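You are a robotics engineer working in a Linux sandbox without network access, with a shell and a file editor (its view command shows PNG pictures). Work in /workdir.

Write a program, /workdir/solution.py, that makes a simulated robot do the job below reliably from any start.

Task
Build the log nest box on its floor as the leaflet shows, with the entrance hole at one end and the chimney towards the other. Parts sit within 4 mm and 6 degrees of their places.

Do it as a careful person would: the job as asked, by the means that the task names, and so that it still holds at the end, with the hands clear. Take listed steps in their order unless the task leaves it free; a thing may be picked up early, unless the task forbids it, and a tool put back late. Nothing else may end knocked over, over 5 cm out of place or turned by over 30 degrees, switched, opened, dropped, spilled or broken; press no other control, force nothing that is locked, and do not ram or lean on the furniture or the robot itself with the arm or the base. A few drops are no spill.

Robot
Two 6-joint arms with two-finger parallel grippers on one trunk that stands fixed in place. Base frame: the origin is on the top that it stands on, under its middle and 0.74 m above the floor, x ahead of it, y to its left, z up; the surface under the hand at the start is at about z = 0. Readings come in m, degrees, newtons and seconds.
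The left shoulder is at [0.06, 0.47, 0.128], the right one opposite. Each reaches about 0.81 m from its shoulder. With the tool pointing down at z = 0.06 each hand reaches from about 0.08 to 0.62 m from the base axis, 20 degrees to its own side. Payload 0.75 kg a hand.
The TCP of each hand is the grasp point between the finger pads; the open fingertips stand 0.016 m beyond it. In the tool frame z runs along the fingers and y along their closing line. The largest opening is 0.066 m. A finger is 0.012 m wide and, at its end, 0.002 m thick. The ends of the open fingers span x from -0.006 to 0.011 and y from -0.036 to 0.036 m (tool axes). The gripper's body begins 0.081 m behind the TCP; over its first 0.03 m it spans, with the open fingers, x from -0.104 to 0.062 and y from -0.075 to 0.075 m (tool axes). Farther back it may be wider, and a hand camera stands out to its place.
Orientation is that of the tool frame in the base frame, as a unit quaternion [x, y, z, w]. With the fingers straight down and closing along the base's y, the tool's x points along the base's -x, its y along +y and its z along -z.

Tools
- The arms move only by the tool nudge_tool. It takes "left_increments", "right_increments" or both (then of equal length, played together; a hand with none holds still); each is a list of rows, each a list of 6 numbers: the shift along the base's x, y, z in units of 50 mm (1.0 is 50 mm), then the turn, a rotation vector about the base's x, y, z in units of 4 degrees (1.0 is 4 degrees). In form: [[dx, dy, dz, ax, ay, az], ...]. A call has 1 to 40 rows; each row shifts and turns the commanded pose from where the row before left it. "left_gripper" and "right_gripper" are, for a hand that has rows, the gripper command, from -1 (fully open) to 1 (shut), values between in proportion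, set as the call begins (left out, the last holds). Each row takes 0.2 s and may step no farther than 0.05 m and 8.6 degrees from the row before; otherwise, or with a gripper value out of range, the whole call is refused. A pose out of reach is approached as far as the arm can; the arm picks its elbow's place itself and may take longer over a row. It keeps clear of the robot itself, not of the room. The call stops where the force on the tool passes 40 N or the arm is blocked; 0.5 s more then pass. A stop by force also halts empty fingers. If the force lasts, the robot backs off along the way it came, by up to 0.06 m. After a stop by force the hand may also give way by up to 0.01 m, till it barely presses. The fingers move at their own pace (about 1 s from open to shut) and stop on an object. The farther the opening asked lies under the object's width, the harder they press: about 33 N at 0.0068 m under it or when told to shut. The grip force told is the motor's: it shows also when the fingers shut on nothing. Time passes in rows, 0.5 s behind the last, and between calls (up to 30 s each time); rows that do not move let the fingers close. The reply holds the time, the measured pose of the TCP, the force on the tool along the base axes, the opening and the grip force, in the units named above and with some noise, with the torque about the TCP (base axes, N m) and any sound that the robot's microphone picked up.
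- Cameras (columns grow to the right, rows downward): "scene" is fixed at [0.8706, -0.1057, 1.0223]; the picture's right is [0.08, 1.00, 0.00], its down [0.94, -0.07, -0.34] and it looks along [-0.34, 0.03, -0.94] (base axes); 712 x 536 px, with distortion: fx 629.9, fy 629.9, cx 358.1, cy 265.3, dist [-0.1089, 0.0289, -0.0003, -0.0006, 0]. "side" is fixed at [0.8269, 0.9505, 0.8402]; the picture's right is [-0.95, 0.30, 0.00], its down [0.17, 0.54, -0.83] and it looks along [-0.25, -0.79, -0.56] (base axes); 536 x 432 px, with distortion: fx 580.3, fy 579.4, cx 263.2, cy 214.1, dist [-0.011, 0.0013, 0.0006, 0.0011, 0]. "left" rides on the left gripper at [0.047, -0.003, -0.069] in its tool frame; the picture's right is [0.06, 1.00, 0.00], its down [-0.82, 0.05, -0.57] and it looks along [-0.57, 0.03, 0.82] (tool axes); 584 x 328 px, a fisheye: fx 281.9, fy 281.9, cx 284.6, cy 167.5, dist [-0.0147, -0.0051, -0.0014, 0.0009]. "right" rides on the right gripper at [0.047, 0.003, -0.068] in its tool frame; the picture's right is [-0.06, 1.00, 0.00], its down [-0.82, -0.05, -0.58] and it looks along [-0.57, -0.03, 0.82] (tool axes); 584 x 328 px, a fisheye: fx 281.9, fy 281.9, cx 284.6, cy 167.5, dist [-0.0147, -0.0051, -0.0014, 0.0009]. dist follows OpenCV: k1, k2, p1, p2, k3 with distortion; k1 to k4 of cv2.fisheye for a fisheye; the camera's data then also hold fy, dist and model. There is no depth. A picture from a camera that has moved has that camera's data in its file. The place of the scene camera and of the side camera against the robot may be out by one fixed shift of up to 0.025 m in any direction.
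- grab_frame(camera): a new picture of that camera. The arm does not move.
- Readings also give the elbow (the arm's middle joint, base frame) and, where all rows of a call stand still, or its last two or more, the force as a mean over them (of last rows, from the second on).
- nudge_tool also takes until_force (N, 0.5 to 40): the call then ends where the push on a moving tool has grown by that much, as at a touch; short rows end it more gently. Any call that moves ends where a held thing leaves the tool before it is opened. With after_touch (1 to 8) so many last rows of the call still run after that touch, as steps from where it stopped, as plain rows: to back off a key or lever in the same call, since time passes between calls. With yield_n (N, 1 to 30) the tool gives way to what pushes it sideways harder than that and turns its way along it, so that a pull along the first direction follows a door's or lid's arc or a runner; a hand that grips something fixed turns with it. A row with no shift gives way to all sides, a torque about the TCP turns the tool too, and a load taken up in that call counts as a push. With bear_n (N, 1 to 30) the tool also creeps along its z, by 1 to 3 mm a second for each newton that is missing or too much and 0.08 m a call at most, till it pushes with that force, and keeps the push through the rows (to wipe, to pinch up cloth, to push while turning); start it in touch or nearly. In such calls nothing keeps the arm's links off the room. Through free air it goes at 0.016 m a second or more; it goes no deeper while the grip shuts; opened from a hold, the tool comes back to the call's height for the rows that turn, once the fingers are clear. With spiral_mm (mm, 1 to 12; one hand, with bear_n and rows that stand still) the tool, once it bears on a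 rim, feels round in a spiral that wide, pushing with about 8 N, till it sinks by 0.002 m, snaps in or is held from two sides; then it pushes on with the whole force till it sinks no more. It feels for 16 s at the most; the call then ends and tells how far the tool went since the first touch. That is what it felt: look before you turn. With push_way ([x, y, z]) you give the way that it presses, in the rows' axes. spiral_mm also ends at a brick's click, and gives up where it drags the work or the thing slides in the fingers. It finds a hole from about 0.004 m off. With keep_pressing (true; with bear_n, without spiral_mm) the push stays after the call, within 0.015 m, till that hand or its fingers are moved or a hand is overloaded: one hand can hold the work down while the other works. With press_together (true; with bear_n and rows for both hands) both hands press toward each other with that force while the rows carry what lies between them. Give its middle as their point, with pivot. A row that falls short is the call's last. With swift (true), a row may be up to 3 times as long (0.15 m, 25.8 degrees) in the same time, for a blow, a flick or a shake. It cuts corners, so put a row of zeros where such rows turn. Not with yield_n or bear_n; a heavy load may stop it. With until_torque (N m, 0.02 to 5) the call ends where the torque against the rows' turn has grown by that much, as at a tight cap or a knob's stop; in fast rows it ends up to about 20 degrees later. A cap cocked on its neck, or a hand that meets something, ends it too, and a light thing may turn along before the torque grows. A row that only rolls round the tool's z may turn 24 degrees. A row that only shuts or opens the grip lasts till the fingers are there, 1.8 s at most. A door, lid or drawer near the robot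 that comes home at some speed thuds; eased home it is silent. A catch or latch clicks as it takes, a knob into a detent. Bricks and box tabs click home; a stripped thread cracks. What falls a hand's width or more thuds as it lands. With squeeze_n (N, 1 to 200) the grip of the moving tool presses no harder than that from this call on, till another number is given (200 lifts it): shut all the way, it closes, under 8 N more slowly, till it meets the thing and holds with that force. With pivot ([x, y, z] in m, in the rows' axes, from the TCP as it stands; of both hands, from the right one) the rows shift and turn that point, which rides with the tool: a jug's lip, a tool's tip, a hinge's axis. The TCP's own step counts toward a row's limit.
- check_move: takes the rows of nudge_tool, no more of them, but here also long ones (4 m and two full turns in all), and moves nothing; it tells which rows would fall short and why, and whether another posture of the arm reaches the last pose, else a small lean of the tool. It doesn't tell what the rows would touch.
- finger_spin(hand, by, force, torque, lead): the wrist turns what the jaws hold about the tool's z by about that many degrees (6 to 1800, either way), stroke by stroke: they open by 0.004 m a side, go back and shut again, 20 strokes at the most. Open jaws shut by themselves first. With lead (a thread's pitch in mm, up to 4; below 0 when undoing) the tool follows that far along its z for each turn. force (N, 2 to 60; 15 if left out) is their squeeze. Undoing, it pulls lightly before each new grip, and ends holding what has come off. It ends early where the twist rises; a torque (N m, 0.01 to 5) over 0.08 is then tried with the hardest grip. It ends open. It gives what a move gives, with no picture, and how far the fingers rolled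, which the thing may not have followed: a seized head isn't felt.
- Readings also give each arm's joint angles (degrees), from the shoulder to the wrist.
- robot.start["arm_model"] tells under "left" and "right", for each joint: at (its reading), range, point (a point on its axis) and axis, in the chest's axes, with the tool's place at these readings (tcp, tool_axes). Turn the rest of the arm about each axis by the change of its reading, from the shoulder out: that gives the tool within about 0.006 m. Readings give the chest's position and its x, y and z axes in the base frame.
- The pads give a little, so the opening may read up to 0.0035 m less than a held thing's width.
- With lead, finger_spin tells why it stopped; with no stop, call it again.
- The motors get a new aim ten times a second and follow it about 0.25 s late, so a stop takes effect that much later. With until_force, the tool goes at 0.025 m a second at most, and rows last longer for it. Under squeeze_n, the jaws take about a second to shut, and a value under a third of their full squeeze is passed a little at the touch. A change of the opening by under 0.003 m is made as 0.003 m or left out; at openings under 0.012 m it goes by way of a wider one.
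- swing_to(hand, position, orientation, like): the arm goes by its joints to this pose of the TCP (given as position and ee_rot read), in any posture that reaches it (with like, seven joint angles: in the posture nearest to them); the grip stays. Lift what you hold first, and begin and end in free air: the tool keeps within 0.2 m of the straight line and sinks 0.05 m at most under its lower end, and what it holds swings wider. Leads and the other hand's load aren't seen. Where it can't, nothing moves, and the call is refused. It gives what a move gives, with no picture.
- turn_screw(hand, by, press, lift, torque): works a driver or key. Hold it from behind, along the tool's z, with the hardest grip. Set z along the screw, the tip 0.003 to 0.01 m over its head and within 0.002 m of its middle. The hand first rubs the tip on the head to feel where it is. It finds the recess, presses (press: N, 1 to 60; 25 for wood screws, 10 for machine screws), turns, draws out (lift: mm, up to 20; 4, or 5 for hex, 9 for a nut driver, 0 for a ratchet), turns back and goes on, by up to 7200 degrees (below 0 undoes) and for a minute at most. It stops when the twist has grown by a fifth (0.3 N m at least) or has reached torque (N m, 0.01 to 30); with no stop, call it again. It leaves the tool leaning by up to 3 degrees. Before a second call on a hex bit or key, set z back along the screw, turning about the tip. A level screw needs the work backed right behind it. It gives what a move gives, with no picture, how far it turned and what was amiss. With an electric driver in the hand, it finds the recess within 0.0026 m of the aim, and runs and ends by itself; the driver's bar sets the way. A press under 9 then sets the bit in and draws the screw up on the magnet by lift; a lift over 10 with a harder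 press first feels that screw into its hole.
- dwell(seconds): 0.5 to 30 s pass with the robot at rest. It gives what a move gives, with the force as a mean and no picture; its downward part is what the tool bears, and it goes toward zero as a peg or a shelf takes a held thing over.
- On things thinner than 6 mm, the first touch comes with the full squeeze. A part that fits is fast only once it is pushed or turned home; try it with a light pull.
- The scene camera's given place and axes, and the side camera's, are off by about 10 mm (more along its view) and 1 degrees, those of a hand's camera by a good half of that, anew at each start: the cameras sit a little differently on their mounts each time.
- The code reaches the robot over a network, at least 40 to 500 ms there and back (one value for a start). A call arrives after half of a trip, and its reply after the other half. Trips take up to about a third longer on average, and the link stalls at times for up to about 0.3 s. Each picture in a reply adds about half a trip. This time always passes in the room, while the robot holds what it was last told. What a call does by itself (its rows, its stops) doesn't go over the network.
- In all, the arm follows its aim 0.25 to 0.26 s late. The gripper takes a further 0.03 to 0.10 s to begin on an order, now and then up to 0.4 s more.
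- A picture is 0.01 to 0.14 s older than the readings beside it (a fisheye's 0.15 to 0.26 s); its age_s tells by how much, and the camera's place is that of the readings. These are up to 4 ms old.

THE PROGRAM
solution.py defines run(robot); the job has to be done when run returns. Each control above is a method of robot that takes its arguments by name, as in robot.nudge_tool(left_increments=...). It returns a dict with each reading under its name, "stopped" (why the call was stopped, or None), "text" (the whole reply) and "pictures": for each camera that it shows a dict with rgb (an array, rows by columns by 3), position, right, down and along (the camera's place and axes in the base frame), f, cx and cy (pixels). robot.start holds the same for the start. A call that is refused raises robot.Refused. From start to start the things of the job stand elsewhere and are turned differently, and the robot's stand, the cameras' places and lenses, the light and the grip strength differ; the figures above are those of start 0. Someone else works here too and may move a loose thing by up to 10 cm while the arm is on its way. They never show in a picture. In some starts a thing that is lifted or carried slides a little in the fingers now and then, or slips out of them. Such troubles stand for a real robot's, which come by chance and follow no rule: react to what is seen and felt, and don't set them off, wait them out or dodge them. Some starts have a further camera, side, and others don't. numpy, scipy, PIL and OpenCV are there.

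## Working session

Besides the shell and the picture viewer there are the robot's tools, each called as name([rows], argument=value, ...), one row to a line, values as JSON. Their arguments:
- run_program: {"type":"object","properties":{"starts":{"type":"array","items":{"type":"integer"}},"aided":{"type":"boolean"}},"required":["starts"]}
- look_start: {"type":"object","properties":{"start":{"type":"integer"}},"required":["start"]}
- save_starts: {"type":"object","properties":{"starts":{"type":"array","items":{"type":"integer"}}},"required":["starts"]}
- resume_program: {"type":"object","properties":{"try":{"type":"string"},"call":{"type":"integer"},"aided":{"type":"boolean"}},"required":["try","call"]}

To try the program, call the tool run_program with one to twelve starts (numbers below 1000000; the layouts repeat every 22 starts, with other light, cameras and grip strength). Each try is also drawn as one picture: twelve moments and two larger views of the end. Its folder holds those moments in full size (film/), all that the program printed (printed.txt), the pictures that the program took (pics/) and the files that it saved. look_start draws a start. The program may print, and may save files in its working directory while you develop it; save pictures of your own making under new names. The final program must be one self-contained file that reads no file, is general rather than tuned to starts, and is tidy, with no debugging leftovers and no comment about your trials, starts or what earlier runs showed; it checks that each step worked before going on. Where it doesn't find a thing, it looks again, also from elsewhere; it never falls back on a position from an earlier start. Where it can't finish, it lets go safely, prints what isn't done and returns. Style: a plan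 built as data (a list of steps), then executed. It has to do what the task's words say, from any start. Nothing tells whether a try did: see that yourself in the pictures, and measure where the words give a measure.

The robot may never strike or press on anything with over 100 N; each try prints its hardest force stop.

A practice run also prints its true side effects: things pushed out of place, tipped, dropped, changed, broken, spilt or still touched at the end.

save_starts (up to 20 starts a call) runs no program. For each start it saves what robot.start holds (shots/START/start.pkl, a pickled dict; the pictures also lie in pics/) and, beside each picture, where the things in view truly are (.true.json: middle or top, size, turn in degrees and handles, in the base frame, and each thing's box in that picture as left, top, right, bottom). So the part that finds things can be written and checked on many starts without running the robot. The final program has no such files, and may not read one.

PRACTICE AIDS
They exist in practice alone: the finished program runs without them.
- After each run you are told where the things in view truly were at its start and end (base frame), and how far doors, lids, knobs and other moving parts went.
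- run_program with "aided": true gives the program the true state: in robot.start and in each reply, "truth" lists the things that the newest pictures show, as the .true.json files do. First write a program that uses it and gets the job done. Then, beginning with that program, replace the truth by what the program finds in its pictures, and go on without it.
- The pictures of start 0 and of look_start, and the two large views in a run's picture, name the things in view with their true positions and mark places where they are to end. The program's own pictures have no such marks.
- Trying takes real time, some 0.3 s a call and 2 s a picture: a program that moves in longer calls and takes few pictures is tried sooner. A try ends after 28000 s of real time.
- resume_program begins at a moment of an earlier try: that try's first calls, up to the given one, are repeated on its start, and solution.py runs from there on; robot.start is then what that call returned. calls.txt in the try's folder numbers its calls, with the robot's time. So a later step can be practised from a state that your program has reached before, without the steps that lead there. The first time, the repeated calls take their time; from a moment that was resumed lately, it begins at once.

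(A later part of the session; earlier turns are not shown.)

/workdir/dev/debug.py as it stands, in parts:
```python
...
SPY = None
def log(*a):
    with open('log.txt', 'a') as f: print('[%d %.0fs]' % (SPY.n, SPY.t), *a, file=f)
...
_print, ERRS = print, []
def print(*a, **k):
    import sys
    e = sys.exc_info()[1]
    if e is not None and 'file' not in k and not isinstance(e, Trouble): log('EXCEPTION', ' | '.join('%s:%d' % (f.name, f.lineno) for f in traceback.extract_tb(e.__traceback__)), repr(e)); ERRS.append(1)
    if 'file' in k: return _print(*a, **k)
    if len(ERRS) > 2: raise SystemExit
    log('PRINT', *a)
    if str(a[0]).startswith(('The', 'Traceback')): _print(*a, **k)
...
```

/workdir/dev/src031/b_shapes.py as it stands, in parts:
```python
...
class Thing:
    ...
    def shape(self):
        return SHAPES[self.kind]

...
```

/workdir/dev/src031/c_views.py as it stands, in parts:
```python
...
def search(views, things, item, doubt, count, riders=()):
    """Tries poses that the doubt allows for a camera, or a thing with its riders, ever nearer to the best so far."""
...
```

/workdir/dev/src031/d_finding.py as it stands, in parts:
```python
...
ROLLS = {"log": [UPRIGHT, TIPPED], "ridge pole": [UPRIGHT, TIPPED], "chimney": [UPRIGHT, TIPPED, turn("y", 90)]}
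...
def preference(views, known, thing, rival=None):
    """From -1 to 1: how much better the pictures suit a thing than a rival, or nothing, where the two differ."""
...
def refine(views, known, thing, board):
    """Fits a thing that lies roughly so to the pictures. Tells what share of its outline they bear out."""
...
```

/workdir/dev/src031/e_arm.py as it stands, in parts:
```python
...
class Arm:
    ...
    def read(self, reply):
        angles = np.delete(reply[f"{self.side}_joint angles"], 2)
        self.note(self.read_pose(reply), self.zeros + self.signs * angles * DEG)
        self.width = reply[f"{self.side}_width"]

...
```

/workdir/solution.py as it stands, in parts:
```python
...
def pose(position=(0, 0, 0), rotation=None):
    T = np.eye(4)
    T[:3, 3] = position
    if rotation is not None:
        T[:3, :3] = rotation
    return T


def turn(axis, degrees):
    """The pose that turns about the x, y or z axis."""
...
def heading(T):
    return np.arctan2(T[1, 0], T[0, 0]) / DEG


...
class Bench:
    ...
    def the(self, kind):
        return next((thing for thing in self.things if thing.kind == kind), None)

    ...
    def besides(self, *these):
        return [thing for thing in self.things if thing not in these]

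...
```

```bash
cd /workdir; cat src/e_arm.py
```

```text
# ---------------------------------------------------------------- an arm: where it truly is, and how to move it

class Trouble(Exception):
    """Something did not go as meant."""


PINCH = np.array([2.9, 0, 10]) * MM
FULL_WIDTH = 66 * MM
SHOULDER, WRIST = np.eye(6, dtype=bool)[1], np.arange(6) > 2

# How much each way of missing a pose matters.
TAKING = np.repeat([1.0 * MM, 1.2 * DEG], 3)
SEATING = np.array([0.5 * MM, 0.5 * MM, 0.5 * MM, 1.0 * DEG, 1.0 * DEG, 0.4 * DEG])
RUBBING = SEATING * (1, 1, 1, 3, 3, 1)

# For each joint: how far it sags for each unit of weight on it, how far friction holds it back without and for each
# unit of weight, how all that drifts with the posture, and how it scatters from move to move.
SAG, PLAY, BINDING, DRIFT, SCATTER = np.array([
    (0, 0.15, 0.17, 0.86, 0.4, 0), (0.3, 0.05, 0.92, 0.07, 0.05, 0.28), (0, 0.1, -0.12, 0, 0, 0),
    (0.06, 0.1, 0.1, 0.05, 0.05, 0.06), (0.07, 0.13, 0.12, 0.17, 0.19, 0.18)]) * DEG

# What separates the true pose from the readings: the joints' zeros, their give under the arm's weight,
# the places of the base and of the tool, and a rest that holds only near the present posture.
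ZEROS, GIVE, BASE, TOOL, REST = (slice(n, n + 6) for n in range(0, 30, 6))
ERRORS = np.repeat([(2.2 * DEG, 2.2 * DEG), (0.3 * DEG, 0.6 * DEG),
                    (20 * MM, 0.7 * DEG), (MM, 0.5 * DEG), (1.2 * MM, 0.3 * DEG)], 3)


def tool_pose(x, y, z, yaw=0, lean=0):
    return shift(x, y, z) @ turn("z", yaw) @ turn("y", 180 - lean)


def weight(q):
    """What each joint bears of the arm's own weight."""
    (s, s3, s4), (c, c3, c4) = (f([q[1] + q[2], q[3], q[4]]) for f in (np.sin, np.cos))
    elbow = 3.7 * s + 0.8 * (s * c4 + c * c3 * s4)
    return np.array([0, 6 * np.sin(q[1]) + elbow, elbow, -0.8 * s * s3 * s4, 0.8 * (c * s4 + s * c3 * c4), 0])


class Arm:
    def __init__(self, robot, side):
        self.robot, self.side = robot, side
        start = robot.start
        model, chest = start["arm_model"][side], np.array(start["chest position"])
        points = np.vstack([np.array(model["point"])[[1, 3, 5]], model["tcp"]]) + chest
        self.shoulder, self.lengths = points[0], np.linalg.norm(np.diff(points, axis=0), axis=1)
        self.q = self.inverse_kinematics(pose(points[3], np.transpose(model["tool_axes"])))
        self.signs = np.sign((self.jacobian(self.q, chest)[3:].T * np.delete(model["axis"], 2, 0)).sum(1))
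        self.zeros = self.q - self.signs * np.delete(model["at"], 2) * DEG
        limits = np.sort(self.zeros + self.signs * np.delete(model["range"], 2, 0).T * DEG, axis=0)
        self.low, self.high = limits[0] + 3 * DEG, limits[1] - 3 * DEG
        self.low[[1, 2, 4]] = -25 * DEG, 17 * DEG, 12 * DEG
        self.width = start[f"{side}_width"]
        self.mount = self.read_mount = inverse(self.read_pose(start)) @ camera_pose(start["pictures"][side])
        self.error, self.doubt = np.zeros(len(ERRORS)), np.diag(ERRORS ** 2)
        # Each joint sags from its aim and stops short of it by its play. The aim itself is known only by reckoning.
        self.aim = self.inverse_kinematics(shift(z=8 * MM) @ levelled(self.read_pose(start)))
        self.drag = np.array([np.zeros(6), SAG, PLAY])
        aim_doubt = np.repeat([2 * MM, 0.25 * DEG], 3)
        self.drag_doubt = np.diag(np.concatenate([aim_doubt, DRIFT, 0.15 * SAG, DRIFT + 0.1 * PLAY]) ** 2)
        self.idle = np.zeros(6, bool)
        self.other = self.load = self.grip = self.thickness = None

    def read_pose(self, reading):
        return pose(reading[f"{self.side}_position"], Rotation.from_quat(reading[f"{self.side}_ee_rot"]).as_matrix())

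    def frames(self, q):
        frame, frames = pose(self.shoulder), []
        for axis, angle, length in zip("zyyzyz", q / DEG, (0, 0, self.lengths[0], self.lengths[1], 0, self.lengths[2])):
            frame = frame @ shift(z=length) @ turn(axis, angle)
            frames.append(frame)
        return frames

    def inverse_kinematics(self, T):
        upper, fore, tool = self.lengths
        wrist = T[:3, 3] - tool * T[:3, 2] - self.shoulder
        span = np.linalg.norm(wrist)
        if not 0.1 < span < upper + fore:
            return None
        waist, slope = np.arctan2(wrist[1], wrist[0]), np.arctan2(np.hypot(*wrist[:2]), wrist[2])
        first = slope - np.arccos((upper ** 2 + span ** 2 - fore ** 2) / (2 * upper * span))
        second = slope + np.arccos((fore ** 2 + span ** 2 - upper ** 2) / (2 * fore * span))
        M = turn("y", -second / DEG) @ turn("z", -waist / DEG) @ T
        return np.array([waist, first, second - first, np.arctan2(M[1, 2], M[0, 2]),
                         np.arccos(np.clip(M[2, 2], -1, 1)), np.arctan2(M[2, 1], -M[2, 0])])

    def jacobian(self, q, point):
        frames = self.frames(q)
        axes = np.array([frame[:3, k] for frame, k in zip(frames, (2, 1, 1, 2, 1, 2))])
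        return np.hstack([np.cross(axes, point - np.array(frames)[:, :3, 3]), axes]).T

    @staticmethod
    def bend(q, error):
        """How far the joints truly stand from their readings."""
        return error[ZEROS] + error[GIVE] * (weight(q) - (0, 6, 3, 0, 0, 0))

    def tool(self, q=None, error=None):
        """Where the tool truly is at these readings."""
        q, error = self.q if q is None else q, self.error if error is None else error
        chain = self.frames(q + self.bend(q, error))[-1]
        return moved(moved(np.eye(4), error[BASE]) @ chain @ moved(np.eye(4), error[TOOL]), error[REST])

    def joints_for(self, T):
        """The readings at which the tool truly has this pose, or None if it is out of reach."""
        base, tool = (inverse(moved(np.eye(4), self.error[part])) for part in (BASE, TOOL))
        true = self.inverse_kinematics(base @ moved(T, -self.error[REST]) @ tool)
        if true is None:
            return None
        return true - self.bend(true - self.bend(true, self.error), self.error)

    def posture(self, T):
        q = self.joints_for(T)
        if q is None:
            raise Trouble(f"the {self.side} arm cannot reach that far")
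        return q

    def overhang(self, q):
        """How far the wrist stands out from the waist's axis."""
        return self.lengths[:2] @ np.sin([q[1], q[1] + q[2]])

    def strain(self, q):
        """How awkward a posture is; infinite beyond the joints' limits."""
        if q is None or (q < self.low).any() or (q > self.high).any() or self.overhang(q) < 0.1:
            return np.inf
        spare = np.minimum(np.minimum(q - self.low, self.high - q) / DEG, 26)
        return 0.25 * ((30 / (spare + 4) - 1) ** 2).sum() + 0.05 * (q[3] ** 2 + q[5] ** 2)

    def body(self, q=None, width=None):
        """The fingers, the palm and the two links."""
        q = self.q if q is None else q
        base, frames = moved(np.eye(4), self.error[BASE]), self.frames(q + self.bend(q, self.error))
        links = [Thing("upper arm", base @ frames[1]), Thing("forearm", base @ frames[2])]
        return gripper(self.tool(q), self.width if width is None else width) + links

    def cargo(self, q=None):
        """The load in that posture, if there is one."""
        return [Thing(self.load.kind, self.tool(q) @ self.grip)] if self.load else []

    def raised(self, q, height):
        """The posture in which shoulder and wrist have lifted the fingertips straight up by that height."""
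        goal, step = shift(z=height) @ self.frames(q)[-1] @ pose(PINCH), np.zeros(6)
        for _ in range(2 * bool(height)):
            tip = self.frames(q + step)[-1] @ pose(PINCH)
            J = self.jacobian(q + step, tip[:3, 3]) * (SHOULDER | WRIST) / TAKING[:, None]
            step = np.linalg.solve(J.T @ J + 200 * np.eye(6), J.T @ (gap(goal, tip) / TAKING + J @ step))
        return np.clip(q + step, np.minimum(q, self.low), np.maximum(q, self.high))

    def lifted(self, q, level):
        """The posture in which the shoulder, and after it the elbow, have lifted the tool towards that level."""
        for joint, least in (1, -22 * DEG), (2, 30 * DEG):
            step = np.eye(6)[joint] * DEG
            while self.tool(q)[2, 3] < level and q[joint] > least and self.overhang(q - step) > 0.14:
                q = q - step
        return q

    def withdrawn(self, height):
        """The posture in which the open fingers have left what was between them."""
        back = self.joints_for(self.tool() @ shift(z=-height))
        return back if abs(self.tool()[2, 1]) > 0.3 and back is not None else self.raised(self.q, height)

    def has_lost_load(self):
        return self.load is not None and self.width < 0.6 * self.thickness

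    # -- learning from the hand's camera

    def camera(self):
        """The camera's expected pose, and how that depends on the errors."""
        T = self.tool() @ self.mount
        steps = np.eye(len(ERRORS)) * 1e-5
        return T, np.array([gap(self.tool(error=self.error + step) @ self.mount, T) for step in steps]).T / 1e-5

    def camera_doubt(self):
        H = self.camera()[1]
        return H @ self.doubt @ H.T

    def learn(self, seen, doubt_left):
        """Takes in where a fit has put the camera."""
        for _ in range(3):
            T, H = self.camera()
            before = H @ self.doubt @ H.T
            gain = self.doubt @ H.T @ np.linalg.inv(before)
            self.error = self.error + gain @ gap(seen, T)
        left = np.linalg.inv(np.linalg.inv(doubt_left + spread(0.2, 0.05)) + 1e-3 * np.linalg.inv(before))
        self.doubt = self.doubt - gain @ (before - left) @ gain.T

    def forget(self, share, upset=0):
        """Lets that share of what is known about the rest lapse, and allows for an upset of so many times its size."""
        keep = np.ones(len(ERRORS))
        keep[REST] = 1 - share
        self.error = self.error * keep
        self.doubt = self.doubt * np.outer(keep, keep) + np.diag((1 - keep ** 2) * ERRORS ** 2)
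        self.doubt[REST, REST] += np.diag((upset * ERRORS[REST]) ** 2)

    def note(self, T, q):
        """Takes in a new reading of the tool's pose together with the joint angles, which are rounded differently."""
        chain = self.frames(q)[-1]
        J = self.jacobian(q, chain[:3, 3]) * 0.05 * DEG
        q = q + 0.05 * DEG * J.T @ np.linalg.solve(J @ J.T + spread(0.1, 0.06), gap(T, chain))
        self.forget(1 - np.exp(-np.linalg.norm(q - self.q) / (60 * DEG) - 0.01))
        self.q = q
        if self.load:
            self.load.T = self.tool() @ self.grip

    # -- moving

    def read(self, reply):
        angles = np.delete(reply[f"{self.side}_joint angles"], 2)
        self.note(self.read_pose(reply), self.zeros + self.signs * angles * DEG)
        self.width = reply[f"{self.side}_width"]

    def send(self, rows, **options):
        reply = self.robot.nudge_tool(**{f"{self.side}_increments": np.round(rows, 6).tolist()}, **options)
        self.read(reply)
        if reply["stopped"]:
            offset = self.other.aim - self.other.q
            self.other.read(reply)
            self.other.aim = self.other.q + offset
            self.break_off(f"was stopped: {reply['stopped']}")

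    def break_off(self, why):
        self.aim, self.idle = self.q, np.zeros(6, bool)
        self.drag_doubt[:6, :6] += spread(3, 0.5)
        raise Trouble(f"the {self.side} arm {why}")

    def rows_to(self, aim, pace):
        """Rows that take the joints to a new aim, easing in and out."""
        for count in itertools.count(2):
            speed = np.minimum(1, np.minimum(np.arange(count) + 0.6, count - 0.6 - np.arange(count)) / 2.5)
            shares = np.cumsum([0, *speed]) / speed.sum()
            path = [self.frames(self.aim + share * (aim - self.aim))[-1] for share in shares]
            steps = np.array([gap(after, before) for before, after in zip(path, path[1:])])
            if (np.linalg.norm(steps.reshape(-1, 2, 3), axis=2) < pace * np.array([45 * MM, 8.2 * DEG])).all():
                self.aim = aim
                return list(steps / np.repeat([50 * MM, 4 * DEG], 3))

    def move(self, *goals, pace=1.0, touching=False, bearing=False, opening=None):
        """Takes the readings through these postures, allowing for sag and play. Idle joints rest amid their play."""
        options = {} if opening is None else {f"{self.side}_gripper": 1 - 2 * opening / FULL_WIDTH}
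        start, way, rows = self.q, np.zeros(6), []
        for before, goal in zip((start,) + goals, goals):
            way = np.where(np.abs(goal - before) > 0.02 * DEG, np.sign(goal - before), way)
            way[SHOULDER & bearing] = 1
            sag, play = self.sag_and_play(goal)
            aim = np.where(self.idle & (way == 0), self.aim, goal - sag + way * play)
            rows += self.rows_to(aim, pace) + [np.zeros(6)]
        self.idle = way == 0
        for first in range(0, len(rows), 40):
            self.send(rows[first:first + 40], **options)
        if np.abs(self.q - goals[-1]).max() > 8 * DEG:
            self.break_off("did not get where it was sent")
        if not touching:
            self.learn_drag(goals[-1], way, min(1, np.linalg.norm(goals[-1] - start) / (40 * DEG)))

    def sag_and_play(self, q):
        return self.drag[0] + self.drag[1] * weight(q), np.maximum(0, self.drag[2] + BINDING * np.abs(weight(q)))

    def learn_drag(self, goal, way, change):
        """Corrects the aim, the sag and the play by how far the joints that moved or slipped have missed their goal."""
        self.drag_doubt[6:, 6:] += np.diag(np.outer([0.2 + change, 0, 0.1 + 0.4 * change], DRIFT).ravel() ** 2)
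        miss = self.q - goal
        slip = 0.5 * np.sign(miss) * (way == 0) * ~WRIST * (np.abs(miss) > 0.15 * DEG)
        moving = way + slip != 0
        T = self.frames(self.aim)[-1]
        from_pose = np.linalg.inv(self.jacobian(self.aim, T[:3, 3])) @ block_diag(np.eye(3), T[:3, :3])
        H = np.hstack([from_pose, np.eye(6), np.diag(weight(goal)), -np.diag(way + slip)])[moving]
        scatter = np.diag(((1 + 0.5 * change + 2 * np.abs(slip)) * SCATTER)[moving] ** 2)
        gain = self.drag_doubt @ H.T @ np.linalg.inv(H @ self.drag_doubt @ H.T + scatter)
        step = (gain @ np.clip(miss + slip * self.sag_and_play(goal)[1], -DEG, DEG)[moving]).reshape(4, 6)
        self.aim, self.drag = self.aim + from_pose @ step[0], self.drag + step[1:]
        self.drag_doubt = self.drag_doubt - gain @ H @ self.drag_doubt

    def set_opening(self, opening, **options):
        self.send([np.zeros(6)], **{f"{self.side}_gripper": 1 - 2 * opening / FULL_WIDTH}, **options)

    def nearest_posture(self, T, point, tolerance, waist=False, elbow=False):
        """The posture nearest to a pose, at a point, that moves waist and elbow only if told, and its likely miss."""
        free, lever = np.array([waist, 1, elbow, 1, 1, 1], bool), inverse(T) @ pose(point)
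        q = np.where(free, self.posture(T) if elbow else self.q, self.q)
        for _ in range(4):
            tip = self.tool(q) @ lever
            J = self.jacobian(q + self.bend(q, self.error), tip[:3, 3] - self.error[BASE][:3]) / tolerance[:, None]
            miss = gap(pose(point), tip) / tolerance
            q[free] += np.linalg.lstsq(J[:, free], miss, rcond=None)[0]
        return q, miss @ miss + ((J * SCATTER * free) ** 2).sum()

    def poise(self, T, point, tolerance, height):
        """Brings the tool to that height, from where shoulder and wrist can lower it to a pose. Tells the way gone."""
        start = self.tool()
        for _ in range(4):
            options = [self.nearest_posture(T, point, tolerance, waist, elbow) for elbow in (0, 1) for waist in (0, 1)]
            above = self.raised(min(options, key=lambda option: option[1])[0], height)
            if (np.abs(above - self.q) < np.array([0.01, 0.35, 0.01, 0.7, 0.7, 1]) * DEG).all():
                break
            self.move(np.where(SHOULDER & (np.abs(above - self.q) < 0.35 * DEG), self.q, above), pace=0.4)
        return distance(self.tool(), start)[0]

    def descend(self, T, point, tolerance, pace, bearing=False):
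        """Trims the wrist, and then lowers the tool straight to a pose."""
        goal, _ = self.nearest_posture(T, point, tolerance)
        height = apply(self.tool() - self.tool(goal), PINCH)[2]
        trimmed = [] if bearing or height < 4 * MM else [self.raised(goal, height - MM)]
        self.move(*trimmed, goal, pace=pace, touching=True, bearing=bearing)
```

```bash
cd /workdir; cat dev/f.sh; sed -n 1,200p dev/debug.py | cut -c1-220 | head -90; ls runs/021_start134; tail -60 runs/021_start134/log.txt | cut -c1-200
```

```text
f () 
{ 
    awk -v a=$2 -v b=$3 '{n=substr($1,2)+0; if(n>=a&&n<=b)print}' runs/$1/log.txt
}
g(){ f $@ | grep -v "  move" | cut -c1-${W:-210}; }


# ================================================================ development only
import pickle, time, traceback, os
np.set_printoptions(linewidth=220, suppress=True, precision=1)
TRUTH = {}
class Spy:
    def __init__(s, robot):
        s.robot, s.start, s.Refused, s.n, s.tape, s.t = robot, robot.start, robot.Refused, 0, [], 0
        s.truth = robot.start.get('truth')
    def __getattr__(s, name):
        def call(**k):
            r = getattr(s.robot, name)(**k); s.n += 1; s.t = r.get('time', s.t)
            if r.get('truth'): s.truth = r['truth']
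            q = {a: b for a, b in r.items() if a != 'text'}
            if q.get('pictures'): q['pictures'] = {c: {**p, 'rgb': None} for c, p in q['pictures'].items()}
            s.tape.append((name, k, q))
            if r.get('stopped'): log('STOPPED', r['stopped'], r.get('text', '')[:300])
            return r
        return call
SPY = None
def log(*a):
    with open('log.txt', 'a') as f: print('[%d %.0fs]' % (SPY.n, SPY.t), *a, file=f)
_adjust = Bench.adjust
def adjust(self, views, above=None):
    pred = {a: v.T for a, v in views.items()}; grips = {a: a.grip for a in views if a.load}; old = {t: t.T for t in self.things}
    t = time.process_time(); sup = _adjust(self, views, above)
    s = ' +S' if above else ''
    for a, v in views.items():
        s += ' %s %d/%d d%s' % (a.side[0], sup[v].found, sup[v].expected, six(gap(v.T @ inverse(a.mount), pred[a] @ inverse(a.mount))))
        if a in grips: s += ' load %d/%d g%s' % (sup[a.load].found, sup[a.load].expected, six(gap(a.grip, grips[a])))
    if self.the('floor'): s += ' floor %d/%d' % (sup[self.the('floor')].found, sup[self.the('floor')].expected)
    for th in self.things:
        if sup[th].poor: s += ' POOR %s %d/%d w%.2f' % (th.kind, sup[th].found, sup[th].expected, sup[th].weakest)
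        elif not self.holder(th) and distance(th.T, old[th])[0] > .003: s += ' MOVED %s %s' % (th.kind, six(gap(th.T, old[th])))
    log('look', s, '%.1fs' % (time.process_time() - t))
    os.makedirs('ov', exist_ok=True); k = len(os.listdir('ov'))
    cv2.imwrite('ov/%04d_%02d.jpg' % (SPY.n, k % 100), np.hstack([overlay(v, self.things, 1.)[::-1, ::-1] for v in views.values()]))
    return sup
Bench.adjust = adjust
_move = Arm.move
def move(self, *goals, **k):
    q0 = self.q; _move(self, *goals, **k)
    log('  move', self.side[0], len(goals), np.array2string((goals[-1] - q0) / DEG, precision=1), 'err', np.array2string((self.q - goals[-1]) / DEG, precision=2))
Arm.move = move
def traced(cls, name):
    f = getattr(cls, name, None)
    if f is None: return
    def g(self, *a, **k):
        log('>', name, *[getattr(x, 'side', None) or getattr(x, 'kind', None) or (x if isinstance(x, str) else '') for x in a]); return f(self, *a, **k)
    setattr(cls, name, g)
for n in 'lose calibrate park peer hunt'.split(): traced(Bench, n)
_glance = Bench.glance
def glance(self, camera='scene'):
    old = {t: t.T for t in self.things}; _glance(self, camera)
    os.makedirs('ov', exist_ok=True); cv2.imwrite('ov/%04d_g.jpg' % SPY.n, overlay(self.overview, self.things, 1.))
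    log('glance', camera, *['%s %s %s' % ('NEW' if t not in old else 'RELOCATED', t.kind, t.T[:3, 3] * 1e3) for t in self.things if t not in old or t.T is not old[t]], *['MISSING %s' % k for k in self.missing if self.mis
Bench.glance = glance
def report(bench, only=None):
    if not SPY.truth: return
    tr = truth_things(SPY.truth); f = bench.the('floor'); tf = [t for t in tr if t.kind == 'floor']
    if not tf: return
    F = min((tf[0].T, tf[0].T @ turn('z', 180)), key=lambda T: distance(T, f.T)[1])
    for t in tr:
        c = [x for x in bench.things if x.kind[-3:] == t.kind[-3:]]
        if not c: continue
        rel = inverse(F) @ t.T
        if np.abs(rel[:2, 3]).max() > .075: continue
        x = min(c, key=lambda x: np.linalg.norm((inverse(f.T) @ x.T - rel)[:3, 3])); e = inverse(f.T) @ x.T
        if only in (None, x): log('   truth', t.kind, rel[:3, 3] * 1e3, t.raw['tilt'], 'est err', six(min((gap(e @ turn('z', a), rel) for a in (0, 180)), key=lambda g: abs(g[5]))))
for n in 'take set_in put_down let_go watch clear_away recover centre'.split(): traced(Builder, n)
_misfit = misfit
def misfit(thing, seat):
    m = _misfit(thing, seat)
    if thing not in BUILDER.done.values() or np.abs(m).max() > .002: log('misfit', thing.kind, m.mean(0) * 1e3, 'dz %.1f' % ((m[0, 2] - m[1, 2]) * 1e3))
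    return m
_init = Builder.__init__
def init(self, robot):
    global BUILDER
    BUILDER = self; _init(self, robot)
Builder.__init__ = init
_open = Arm.set_opening
def set_opening(self, opening, **k):
    _open(self, opening, **k); log('  opening', self.side[0], '%.1f -> %.1f' % (opening * 1e3, self.width * 1e3))
Arm.set_opening = set_opening
_lower = Builder.lower
def lower(self, arm, T, *r, **k):
    if r: return _lower(self, arm, T, *r)
    offs = lambda: np.array2string(((apply(arm.load.T, JOINTS) - apply(T, JOINTS)) @ T[:3, :3] * 1e3).ravel(), precision=1)
    a = offs(); _lower(self, arm, T, **k); log('LOWER', arm.load.kind, a, '->', offs())
calls.txt
film.png
log.txt
ov
printed.txt
solution.py
tape.pkl
[584 1182s]   opening l 38.0 -> 38.6
[585 1184s]   move l 1 [ 0.  -4.4  0.  -0.8 -1.9 -1.8] err [ 0.08 -0.12 -0.98 -0.16  0.2  -0.29]
[588 1184s] look  +S l 278/295 d[-0.4 -0.2 -0.4 -0.  -0.   0. ] r 301/361 d[ 0.1  0.1  0.   0.   0.  -0.1] floor 15/19 2.3s
[588 1184s] === END True cpu 16
[589 1184s] glance scene
[589 1184s] === STEP 11 chimney [ 40.2   0.  216.6]
[589 1184s] > take left chimney  
[590 1198s]   move l 3 [ 41.7   3.3  24.8 -15.4  -6.3 212.6] err [ 0.27 -0.83  1.27 -0.99 -0.79  1.3 ]
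[591 1198s] look  l 122/129 d[ 0.6 -0.4 -0.6 -0.1  0.   0.1] floor 4/5 0.2s
[592 1201s]   move l 1 [ 0.   3.4  0.  -1.4 -0.2  3. ] err [ 0.   -0.01 -0.01  0.11 -0.37 -0.  ]
[593 1201s] look  l 133/142 d[-0.1 -0.   0.4  0.1  0.1 -0. ] floor 3/3 0.2s
[594 1204s]   move l 2 [ 0.   2.8  0.  -1.4 -0.6  2.7] err [-0.01 -0.1   0.16 -0.12 -0.31  0.13]
[595 1206s]   opening l 0.0 -> 24.9
[596 1208s]   move l 1 [ 0.  -5.2  0.   2.   1.6 -4.2] err [-0.01 -0.26 -0.15  0.1  -0.03 -0.25]
[597 1208s] look  l 185/206 d[ 0.  -0.   0.2  0.1  0.   0. ] load 59/70 g[-0.8 -0.  -0.1  0.3 -0.2 -0.3] floor 4/5 0.2s
[597 1208s] > set_in left chimney 
[597 1208s] > watch left  
[598 1215s]   move l 2 [-39.2 -10.2 -17.9  16.3   8.2 -32.4] err [ 0.06  0.26  0.1   0.42 -0.06 -0.25]
[601 1215s] look  +S l 170/247 d[-0.4  0.6 -0.  -0.  -0.1  0.2] load 45/93 g[ 0.8 -0.2  4.4 -1.9 -0.3 -0.3] r 327/375 d[-0.1 -0.1  0.1 -0.  -0.  -0.1] floor 16/19 1.2s
[602 1220s]   move l 1 [ 0.5  3.7 -4.2 -0.2  5.5  0.4] err [-0.1   0.13  0.23 -0.19 -0.13  0.09]
[605 1220s] look  +S l 224/267 d[-0.3 -0.2 -0.4  0.  -0.1  0. ] load 71/86 g[ 0.7  0.1 -2.5  1.3  3.6  0.3] r 321/374 d[-0.  -0.1  0.1  0.   0.  -0.1] floor 17/19 1.1s
[606 1225s]   move l 1 [ 0.  -2.4  5.4 -2.9 -5.2  3.4] err [ 0.06  0.07 -0.82  0.31  0.   -0.41]
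[607 1226s]   move l 1 [ 0.   0.   0.  -0.1  0.8 -0.3] err [-0.01 -0.03  0.1  -0.14 -0.06  0.44]
[610 1226s] look  +S l 193/268 d[-0.1 -0.2 -0.1  0.1 -0.   0. ] load 56/97 g[-0.   0.  -0.3  0.  -0.8 -0.1] r 333/374 d[-0.1  0.  -0.  -0.  -0.  -0. ] floor 17/19 1.3s
[611 1232s]   move l 2 [0.  1.5 0.  0.4 0.7 0.7] err [ 0.07 -0.72 -0.16 -0.52 -0.28  0.27]
[611 1232s] LOWER chimney [ 0.9  0.3 19.2  0.8  2.4 14.9] -> [ 0.3  0.3 10.5  0.3  0.7  7.4]
[614 1232s] look  +S l 217/275 d[ 0.  -0.1 -0.1 -0.  -0.   0. ] load 81/105 g[ 0.  -0.   0.2  0.8  0.  -0. ] r 327/371 d[-0.1 -0.   0.   0.  -0.  -0. ] floor 17/19 1.4s
[614 1232s] misfit chimney [0.1 0.3 9. ] dz 0.6
[614 1232s] misfit chimney [0.1 0.3 9. ] dz 0.6
[615 1237s]   move l 1 [ 0.   0.8  0.   0.4  0.5 -1.1] err [-0.03 -0.35  0.79 -0.16 -0.56  0.47]
[615 1237s] RUB chimney 1 True sank 11.2
[618 1237s] look  +S l 217/268 d[-0.1 -0.1  0.1  0.  -0.1 -0. ] load 67/88 g[ 0.1  0.   0.2  0.2 -0.2  0.1] r 319/368 d[-0.   0.  -0.1 -0.   0.  -0. ] floor 17/19 MOVED leaflet [-20.1  17.9   0.   -0.
[618 1237s] misfit chimney [ 0.5  0.1 -2.1] dz 0.3
[619 1242s]   move l 1 [ 0.   0.8  0.   0.3  0.4 -0.5] err [-0.02 -0.14 -0.01 -0.31 -0.36  0.37]
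[619 1242s] LOWER chimney [ 0.   0.2  9.6 -0.  -0.2  8.2] -> [-1.  -0.5  1.5 -1.  -0.8  1. ]
[622 1242s] look  +S l 246/249 d[-0.1 -0.1 -0.   0.  -0.   0. ] load 67/71 g[ 0.1 -0.  -0.3 -0.1  0.1 -0. ] r 309/369 d[ 0.  -0.1 -0.  -0.  -0.  -0. ] floor 17/19 1.4s
[622 1242s] misfit chimney [-0.3 -0.8  1.2] dz 0.1
[622 1242s] > centre left chimney 
[622 1242s] misfit chimney [-1.1 -1.1  1.2] dz 0.1
[622 1242s] > let_go left
[623 1247s]   opening l 35.5 -> 35.7
[624 1250s]   move l 1 [ 0.  -4.5  0.  -1.3 -2.7 -1.8] err [ 0.02 -0.43  0.08 -0.02 -0.23  0.52]
[627 1250s] look  +S l 135/137 d[ 0.1 -0.1  0.  -0.1  0.1  0.1] r 304/370 d[-0.1 -0.1  0.1  0.  -0.  -0. ] floor 16/19 1.1s
[627 1250s] misfit chimney [-2.2 -1.5 -0.6] dz -0.0
[627 1250s] === END True cpu 13
[628 1250s] glance scene
[628 1250s] > park left
[629 1260s]   move l 1 [ 82.2 -42.   39.8  43.   29.3 -59.8] err [ 0.25 -0.24  0.41 -0.32 -0.14  0.35]
[629 1260s] > park right
[630 1264s]   move r 1 [-43.2 -66.8  48.  -90.3 -27.6 -78.6] err [-0.09  0.09 -0.12  0.21  0.24 -0.27]
[630 1264s] misfit log [-2.1 -0.3  0. ] dz 0.0
[630 1264s] misfit log [-0.8  2.6  0. ] dz -0.0
[630 1264s] misfit log [-0.8  2.9  0. ] dz -0.0
[630 1264s] misfit log [-2.4 -1.5  0. ] dz 0.0
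[630 1264s] misfit log [-2.8 -1.5  0. ] dz -0.0
[630 1264s] misfit entrance gable [-1.6  2.1  0. ] dz -0.0
[630 1264s] misfit plain gable [-1.8  2.1  0. ] dz -0.0
[630 1264s] misfit ridge pole [-3.9 -0.7  0. ] dz -0.0
[630 1264s] misfit chimney [-2.2 -1.5  0. ] dz -0.0
[630 1264s] PRINT The nest box is built. No part is seen more than 3.9 mm beside its place.
```

```bash
cd /workdir; cat > dev/y1.py <<'E'
import glob,re,numpy as np
for d in sorted(glob.glob('runs/0[12][0-9]_*')):
    if not 19<=int(d[5:8])<=23: continue
    try: L=open(d+'/log.txt').read().split('\n')
    except: continue
    m=[l for l in L if 'more than' in l]
    if not m or float(re.search(r'than ([0-9.]+)',m[0]).group(1))<2.75: continue
    i=L.index(m[0]); out=[]
    while 'misfit' in L[i-1]:
        i-=1; k,v=re.search(r'misfit (.*) \[(.*)\]',L[i]).groups(); v=np.array(v.split(),float); out.append('%s %.1f'%(k[:5],np.hypot(*v[:2])))
    print(d[5:],out[::-1])
E
python3 dev/y1.py; . dev/f.sh; W=150 g 021_start134 380 590 | grep -E "STEP|centre|let_go|misfit|END|RUB" | tail -70
```

```text
019_start100 ['log 2.1', 'log 2.9', 'log 0.9', 'entra 1.7', 'plain 2.3', 'ridge 2.0']
019_start106 ['log 1.5', 'log 3.1', 'entra 1.6', 'plain 1.8']
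019_start108 ['log 2.3', 'entra 3.0', 'plain 2.4', 'ridge 2.1', 'roof 3.4', 'chimn 3.4']
019_start109 ['log 2.5', 'log 2.3', 'log 2.3', 'log 2.4', 'log 2.9', 'log 2.8', 'entra 2.9', 'roof 2.8']
020_start115 ['log 2.9', 'log 2.8', 'log 3.0', 'log 3.2', 'log 2.7', 'ridge 2.1']
020_start120 ['entra 2.5', 'plain 2.5', 'ridge 2.9', 'chimn 2.4']
020_start121 ['ridge 2.2', 'chimn 3.4']
021_start134 ['log 2.1', 'log 2.7', 'log 3.0', 'log 2.8', 'log 3.2', 'entra 2.6', 'plain 2.8', 'ridge 4.0', 'chimn 2.7']
022_start130 ['log 2.2', 'log 2.1', 'entra 2.0', 'ridge 2.0', 'roof 2.8', 'chimn 2.4']
022_start131 ['log 2.4', 'log 2.4', 'log 2.8', 'log 2.5', 'log 1.9', 'log 2.8', 'log 1.6', 'entra 1.3']
023_start151 ['entra 2.5', 'ridge 2.7', 'roof 1.9']
023_start152 ['log 1.8', 'log 2.2', 'log 3.0', 'log 2.4', 'ridge 2.8']
[382 766s] misfit log [-1.1  0.2  0.7] dz 0.6
[382 766s] > let_go right
[387 775s] === END True cpu 15
[388 775s] === STEP 7 log [  0. -56.  90.]
[401 806s] > let_go left
[405 810s] === END False cpu 4
[406 810s] === STEP 7 log [  0. -56.  90.]
[429 852s] misfit log [-2.3 -3.4  6.8] dz -2.1
[429 852s] misfit log [-2.3 -3.4  6.8] dz -2.1
[430 858s] RUB log 1 True sank 8.1
[433 858s] misfit log [-0.4 -0.2 -0.1] dz 0.5
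[433 858s] > centre left log 
[433 858s] misfit log [-0.1  0.2 -0.1] dz 0.5
[433 858s] > let_go left
[438 866s] === END True cpu 14
[439 866s] === STEP 8 entrance gable [-56.   0.  90.]
[486 979s] misfit entrance gable [0.5 0.2 1.5] dz 0.8
[486 979s] > centre right entrance gable 
[486 979s] misfit entrance gable [0.5 0.2 1.3] dz 1.2
[486 979s] > let_go right
[491 987s] === END True cpu 23
[492 987s] === STEP 8 plain gable [56.  0. 90.]
[514 1034s] misfit plain gable [-0.2 -0.2  1.2] dz 2.2
[514 1034s] > centre right plain gable 
[514 1034s] misfit plain gable [-0.4 -0.5  1.2] dz 2.2
[514 1034s] > let_go right
[519 1042s] === END True cpu 12
[520 1042s] === STEP 9 ridge pole [  0.    0.  157.5]
[542 1094s] misfit ridge pole [-0.6 -0.6 -0.7] dz -1.2
[546 1100s] misfit ridge pole [-1.8 -0.9  0.8] dz -1.9
[546 1100s] > centre left ridge pole 
[546 1100s] misfit ridge pole [-1.9 -0.9  0.6] dz -2.3
[550 1105s] misfit ridge pole [-2.2 -0.9  0.2] dz -1.7
[554 1111s] misfit ridge pole [-1.2  0.   0.2] dz -1.8
[554 1111s] > let_go left
[559 1118s] === END True cpu 19
[560 1118s] === STEP 10 roof [  0.    0.  105.3]
[583 1175s] misfit roof [-0.2 -0.5 -0.1] dz 0.9
[583 1175s] > centre left roof 
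[583 1175s] misfit roof [-0.4 -1.1 -0.4] dz 0.4
[583 1175s] > let_go left
[588 1184s] === END True cpu 16
[589 1184s] === STEP 11 chimney [ 40.2   0.  216.6]
```

```bash
cd /workdir; for s in 167 169; do d=runs/031_start$s; ls $d/film; wc -l $d/calls.txt; ls $d/pics/*.png | sed 's/.*pics\///; s/.png//' | sort -n | awk -F_ '$1>420{printf "%s%s ", $1, substr($2,1,1)} END {print ""}'; done; cat runs/031_start167/pics/$(ls runs/031_start167/pics | grep left.json | tail -1) | head -c 600; grep -h "is not where" runs/0{19,2[0-4]}_*/printed.txt | sort | uniq -c
```

```text
00_0s.png
01_299s.png
02_441s.png
03_517s.png
04_597s.png
05_658s.png
06_778s.png
07_802s.png
08_880s.png
09_914s.png
10_926s.png
11_942s.png
627 runs/031_start167/calls.txt
424l 427l 428r 429s 431l 432r 433s 436l 437r 438s 440l 441r 442s 444l 445r 446s 448l 449r 450s 453l 454r 455s 456s 458l 460l 465l 467l 468r 469s 472l 473r 474s 476l 477r 478s 481l 482r 483s 484s 486r 488r 492r 495r 496l 497s 500r 501l 502s 504r 505l 506s 509r 510l 511s 512s 514l 517s 519l 521s 523l 525l 530l 533l 535r 536l 539r 540l 546r 550r 551l 552s 554r 555l 556s 558r 559l 560s 562r 563l 564s 566r 567l 568s 571r 572l 573s 574s 576l 579l 583l 586l 588r 589l 591r 592l 599r 603r 604l 605s 607r 608l 609s 611r 612l 613s 616r 617l 618s 619s 621l 623l 627l 630l 631r 632s 634l 635r 636s 638l 639r 640s 642l 643r 644s 646l 647r 648s 651l 652r 653s 654s 
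00_0s.png
01_355s.png
02_487s.png
03_578s.png
04_646s.png
05_686s.png
06_765s.png
07_826s.png
08_898s.png
09_914s.png
10_956s.png
11_976s.png
603 runs/031_start169/calls.txt
422r 423l 424s 425s 427l 429l 435l 438l 439r 440s 442l 443r 444s 446l 447r 448s 451l 452r 453s 454s 456r 458r 462r 465r 466l 467s 469r 470l 471s 473r 474l 475s 477r 478l 479s 481r 482l 483s 484s 487r 488l 489s 490s 492l 496s 498l 500s 502l 504l 509l 512l 513s 515r 516l 517s 519r 520l 521s 529r 530s 534r 535l 536s 538r 539l 540s 542r 543l 544s 546r 547l 548s 551r 552l 553s 554s 556l 558l 562l 565l 567r 568l 570r 571l 578r 582r 583l 584s 586r 587l 588s 590r 591l 592s 595r 596l 597s 598s 600l 603l 607l 610l 611r 612s 614l 615r 616s 619l 620r 621s 623l 624r 625s 628l 629r 630s 631s 
{"position": [0.3906, 0.018, 0.3109], "right": [0.9955, 0.0472, 0.082], "down": [-0.0771, -0.0978, 0.9922], "along": [0.0549, -0.9941, -0.0937], "f": 281.9, "cx": 284.6, "cy": 167.5, "fy": 281.9, "dist": [-0.0147, -0.0051, -0.0014, 0.0009], "model": "fisheye", "age_s": 0.187}      1 Stage 3: the log is not where it was.
      1 Stage 4: the log is not where it was.
      1 Stage 9: the ridge pole is not where it was.
```

```bash
cd /workdir; python3 - <<'E'
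import cv2,numpy as np
def tile(s,names):
    ims=[]
    for n in names:
        im=cv2.imread(f'runs/031_start{s}/pics/{n}.png')
        im=cv2.resize(im,(584,int(im.shape[0]*584/im.shape[1])))
        if im.shape[0]>328: o=(im.shape[0]-328)//2; im=im[o-30:o+298]
        cv2.putText(im,f'{s} {n}',(4,20),0,.7,(0,255,255),2); ims.append(im)
    return ims
A=tile(167,['512_scene','514_left','519_left','523_left','525_left','530_left'])+tile(169,['490_scene','492_left','498_left','502_left','504_left','509_left'])
cv2.imwrite('v/a.png',np.vstack([np.hstack(A[i:i+3]) for i in range(0,12,3)]))
E
```

```text
(no output)
```

View /workdir/v/a.png

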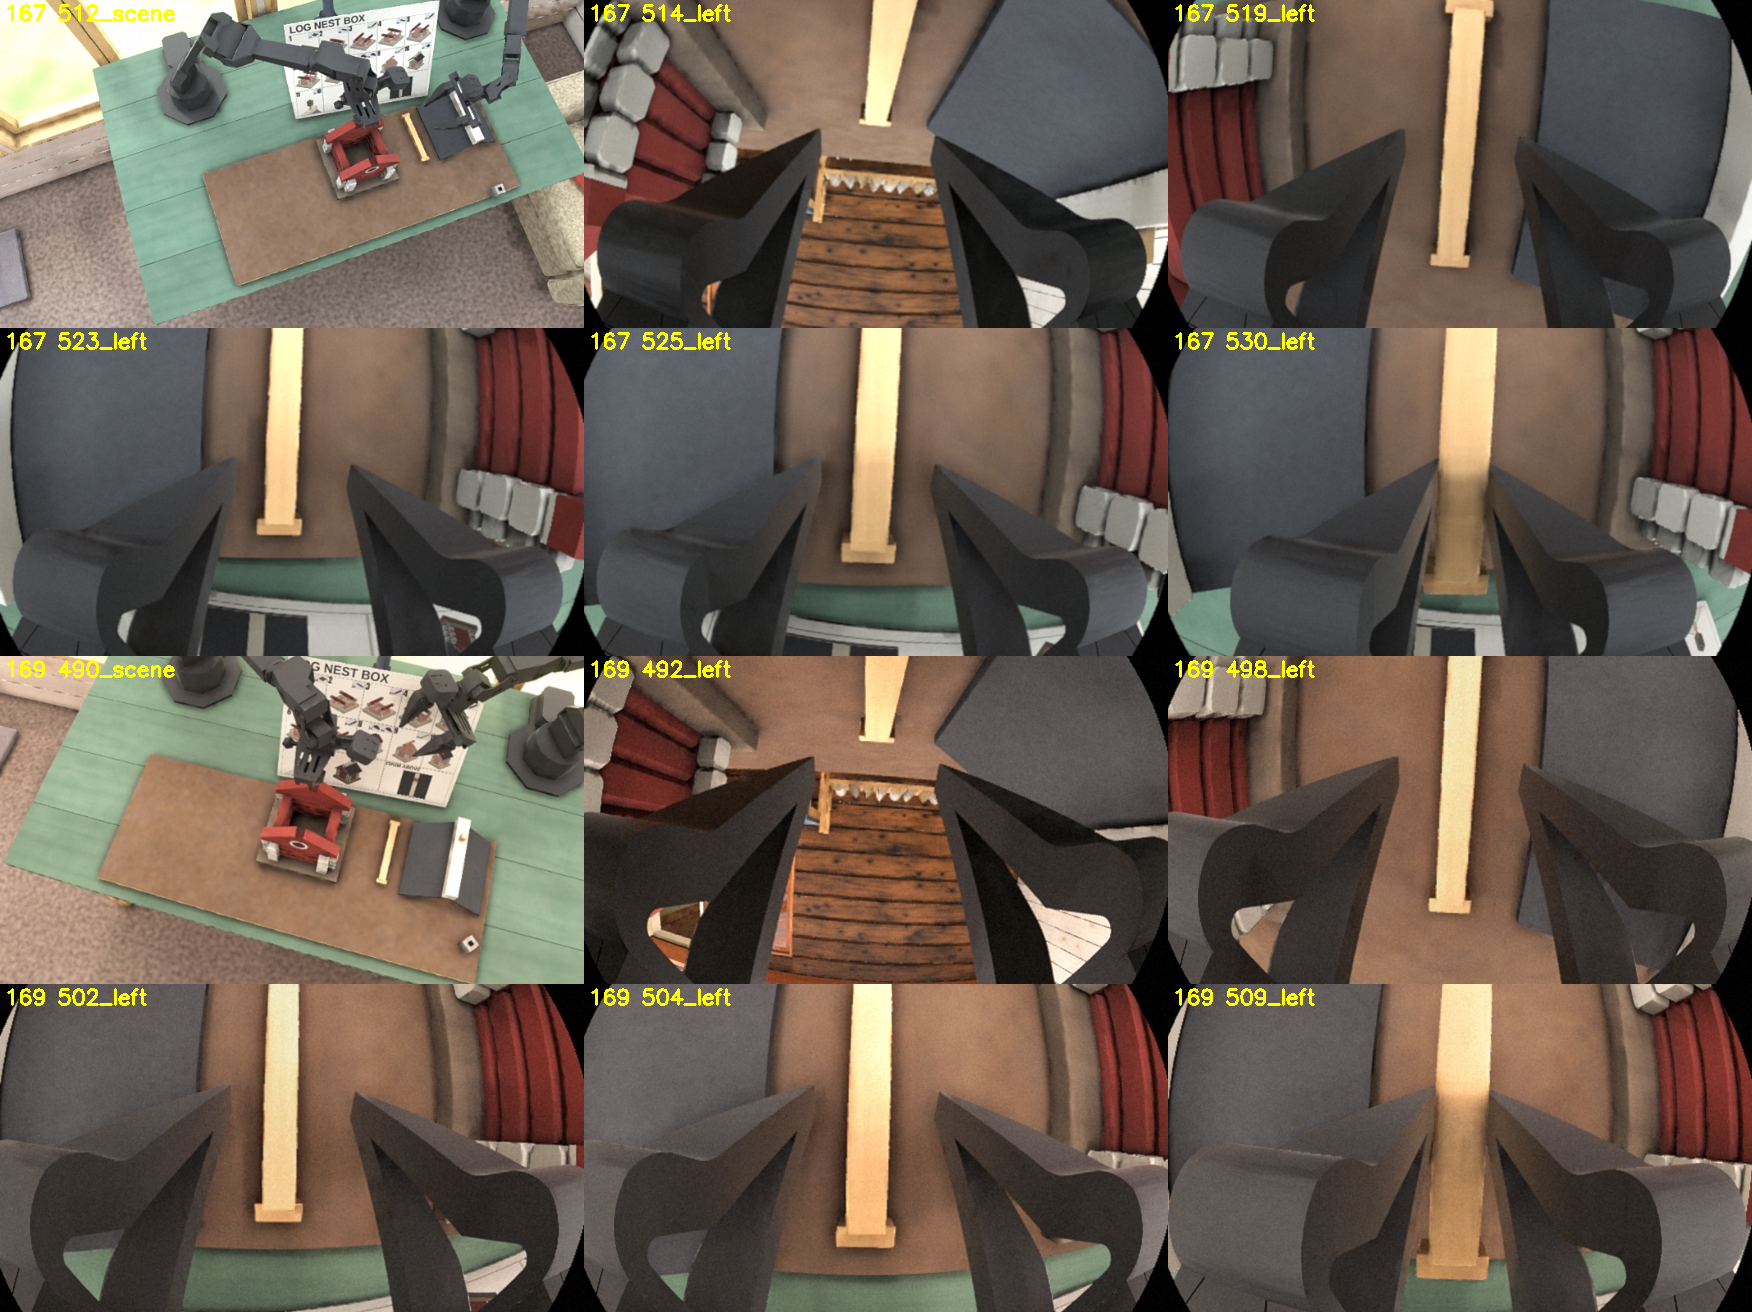

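```bash
cd /workdir; cat > dev/wrap_roll.py <<'E'

_check = Bench.check_roll
def _check1(self, pole, views):
    T = pole.T; known = self.besides(pole); spot = pose(pole.middle) @ turn("z", heading(pole.T))
    v = [replace(pole, T=spot @ r) for r in ROLLS[pole.kind]]
    s = [refine(views, known, x, self.the('board')) for x in v]; p = preference(views, known, v[1], v[0]); _check(self, pole, views)
    log('ROLL', 'flat' if abs(T[2, 2]) > .7 else 'tipped', 'f %.2f t %.2f pref %.2f' % (*s, p), 'down %.2f' % views[0].T[2, 2], 'FLIP' * (pole.T is not T))
    if pole.T is not T: _print('roll flipped to', 'flat' if abs(pole.T[2, 2]) > .7 else 'tipped', 'call', SPY.n)
Bench.check_roll = _check1
E
bash dev/mk.sh dev/wrap_roll.py; grep -n "^_print\|_print =" solution.py; grep -n "def refine" -A22 src/d_finding.py; grep -n "def preference" -A25 src/*.py; grep -n "ROLLS\|TIPPED" src/*.py; grep -n '"ridge pole"' -A6 src/b_shapes.py
```

```text
2534 solution.py
2496:_print, ERRS = print, []
227:def refine(views, known, thing, board):
228-    """Fits a thing that lies roughly so to the pictures. Tells what share of its outline they bear out."""
229-    lay(thing, board)
230-    degrees = 0.7 / np.linalg.norm(thing.shape.high - thing.shape.low)
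231-    search(views, known + [thing], thing, spread((6, 6, 0.01), (0.01, 0.01, degrees)), 1200)
232-    lay(thing, board)
233-    return fit(views, known + [thing], [Tie(thing, thing.T, thing.doubt)], (3, 2, 2), [thing])[thing].share
234-
235-
236-def fallen(views, known, kind, board, near, reach):
237-    """The ways in which a fallen thing may lie, each with the share of its outline that the pictures bear out."""
238-    rough = tumble(views, known, kind, near, reach)
239-    if rough is None or not over_table(rough.middle, board):
240-        return
241-    for roll in ROLLS.get(kind, [UPRIGHT]) + [turn("x", 45), turn("x", -45)] * (kind in ROLLS):
242-        thing, flat = replace(rough, T=rough.T @ roll), Thing(kind, levelled(rough.T @ roll))
243-        if lay(flat, board) and abs(flat.middle[2] - thing.middle[2]) < 4 * MM and distance(flat.T, thing.T)[1] < 6:
244-            yield refine(views[-1:], known, flat, board), flat
245-        else:
246-            support = fit(views, known + [thing], [Tie(thing, thing.T, spread(3, 4))], (5, 3, 2, 2), [thing])
247-            yield 0.85 * support[thing].share, thing
248-
249-
src/d_finding.py:116:def preference(views, known, thing, rival=None):
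src/d_finding.py-117-    """From -1 to 1: how much better the pictures suit a thing than a rival, or nothing, where the two differ."""
src/d_finding.py-118-    values = [np.zeros(20)]
src/d_finding.py-119-    for view in views:
src/d_finding.py-120-        box = view.pixels(np.vstack([apply(each.T, each.shape.corners) for each in (thing, rival) if each]))
src/d_finding.py-121-        low, high = np.maximum(box.min(0), 0), np.minimum(box.max(0), view.size)
src/d_finding.py-122-        if (high - low > 2).all():
src/d_finding.py-123-            stride = max(1.5, np.sqrt(np.prod(high - low) / 4000))
src/d_finding.py-124-            pixels, _, own, _ = view.render(known + [thing], low, high, stride)
src/d_finding.py-125-            _, _, other, _ = view.render(known + [rival] * bool(rival), low, high, stride)
src/d_finding.py-126-            differ = (own != other) & (own != HIDDEN) & (other != HIDDEN)
src/d_finding.py-127-            rgb = sample(view.image, pixels)[differ]
src/d_finding.py-128-            values.append(suitability(rgb, own[differ]) - suitability(rgb, other[differ]))
src/d_finding.py-129-    return np.concatenate(values).mean()
src/d_finding.py-130-
src/d_finding.py-131-
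src/d_finding.py-132-def peg_shows(view, roof):
src/d_finding.py-133-    """From -1 to 1: whether the picture shows the outline of a roof's peg against that roof."""
src/d_finding.py-134-    line = view.outline([roof], 2)
src/d_finding.py-135-    line = line.keep(((line.before == PINE) | (line.after == PINE)) & (line.before != ANY) & (line.after != ANY))
src/d_finding.py-136-    _, trust = view.measure(line, 2)
src/d_finding.py-137-    return np.where(trust > 0, 1, -1).sum() / (len(trust) + 25)
src/d_finding.py-138-
src/d_finding.py-139-
src/d_finding.py-140-def patches(shape):
src/d_finding.py-141-    """Points spread over a body's skin, the way that each faces, and its colour."""
src/d_finding.py:11:UPRIGHT, TIPPED = np.eye(4), turn("x", 90)
src/d_finding.py:13:RESTS.update({kind: [UPRIGHT, TIPPED] for kind in ("log", "plain gable", "entrance gable", "ridge pole", "chimney")})
src/d_finding.py:14:ROLLS = {"log": [UPRIGHT, TIPPED], "ridge pole": [UPRIGHT, TIPPED], "chimney": [UPRIGHT, TIPPED, turn("y", 90)]}
src/d_finding.py:241:    for roll in ROLLS.get(kind, [UPRIGHT]) + [turn("x", 45), turn("x", -45)] * (kind in ROLLS):
src/d_finding.py:260:            thing.T = thing.T @ turn("x", 180 * (thing.kind in ROLLS and thing.T[2, 2] < 0))
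src/f_bench.py:186:        flat, tipped = variants = [replace(pole, T=spot @ roll) for roll in ROLLS[pole.kind]]
src/f_bench.py:260:        flat = [replace(thing, T=levelled(thing.T) @ roll) for roll in ROLLS.get(thing.kind, [UPRIGHT])]
125:        "ridge pole": [(PINE, block(-69, 69, -7.6, 7.6, -7.6, 7.6)),
126-                       *paired([(PINE, block(69, 77.3, -11.3, 11.3, -7.6, 7.6))], 0)],
127-        "roof": [(WHITE, block(-90, 90, -14, 14, 69.8, 93.3)), (PINE, block(35.1, 45.3, -5.1, 5.1, 93.3, 112.1)),
128-                 *paired([(SLATE, prism([(0, 66.8), (90.4, 0), (94.5, 5.5), (4.1, 72.3)], 0, -89.8, 89.8))], 1)],
129-        "chimney": [(STONE, block(-12.7, 12.7, -12.7, 12.7, -18.3, 18.3)),
130-                    (BLACK, block(-5.2, 5.2, -5.2, 5.2, -18.4, 18.4))],
131-        "finger": finger,
```

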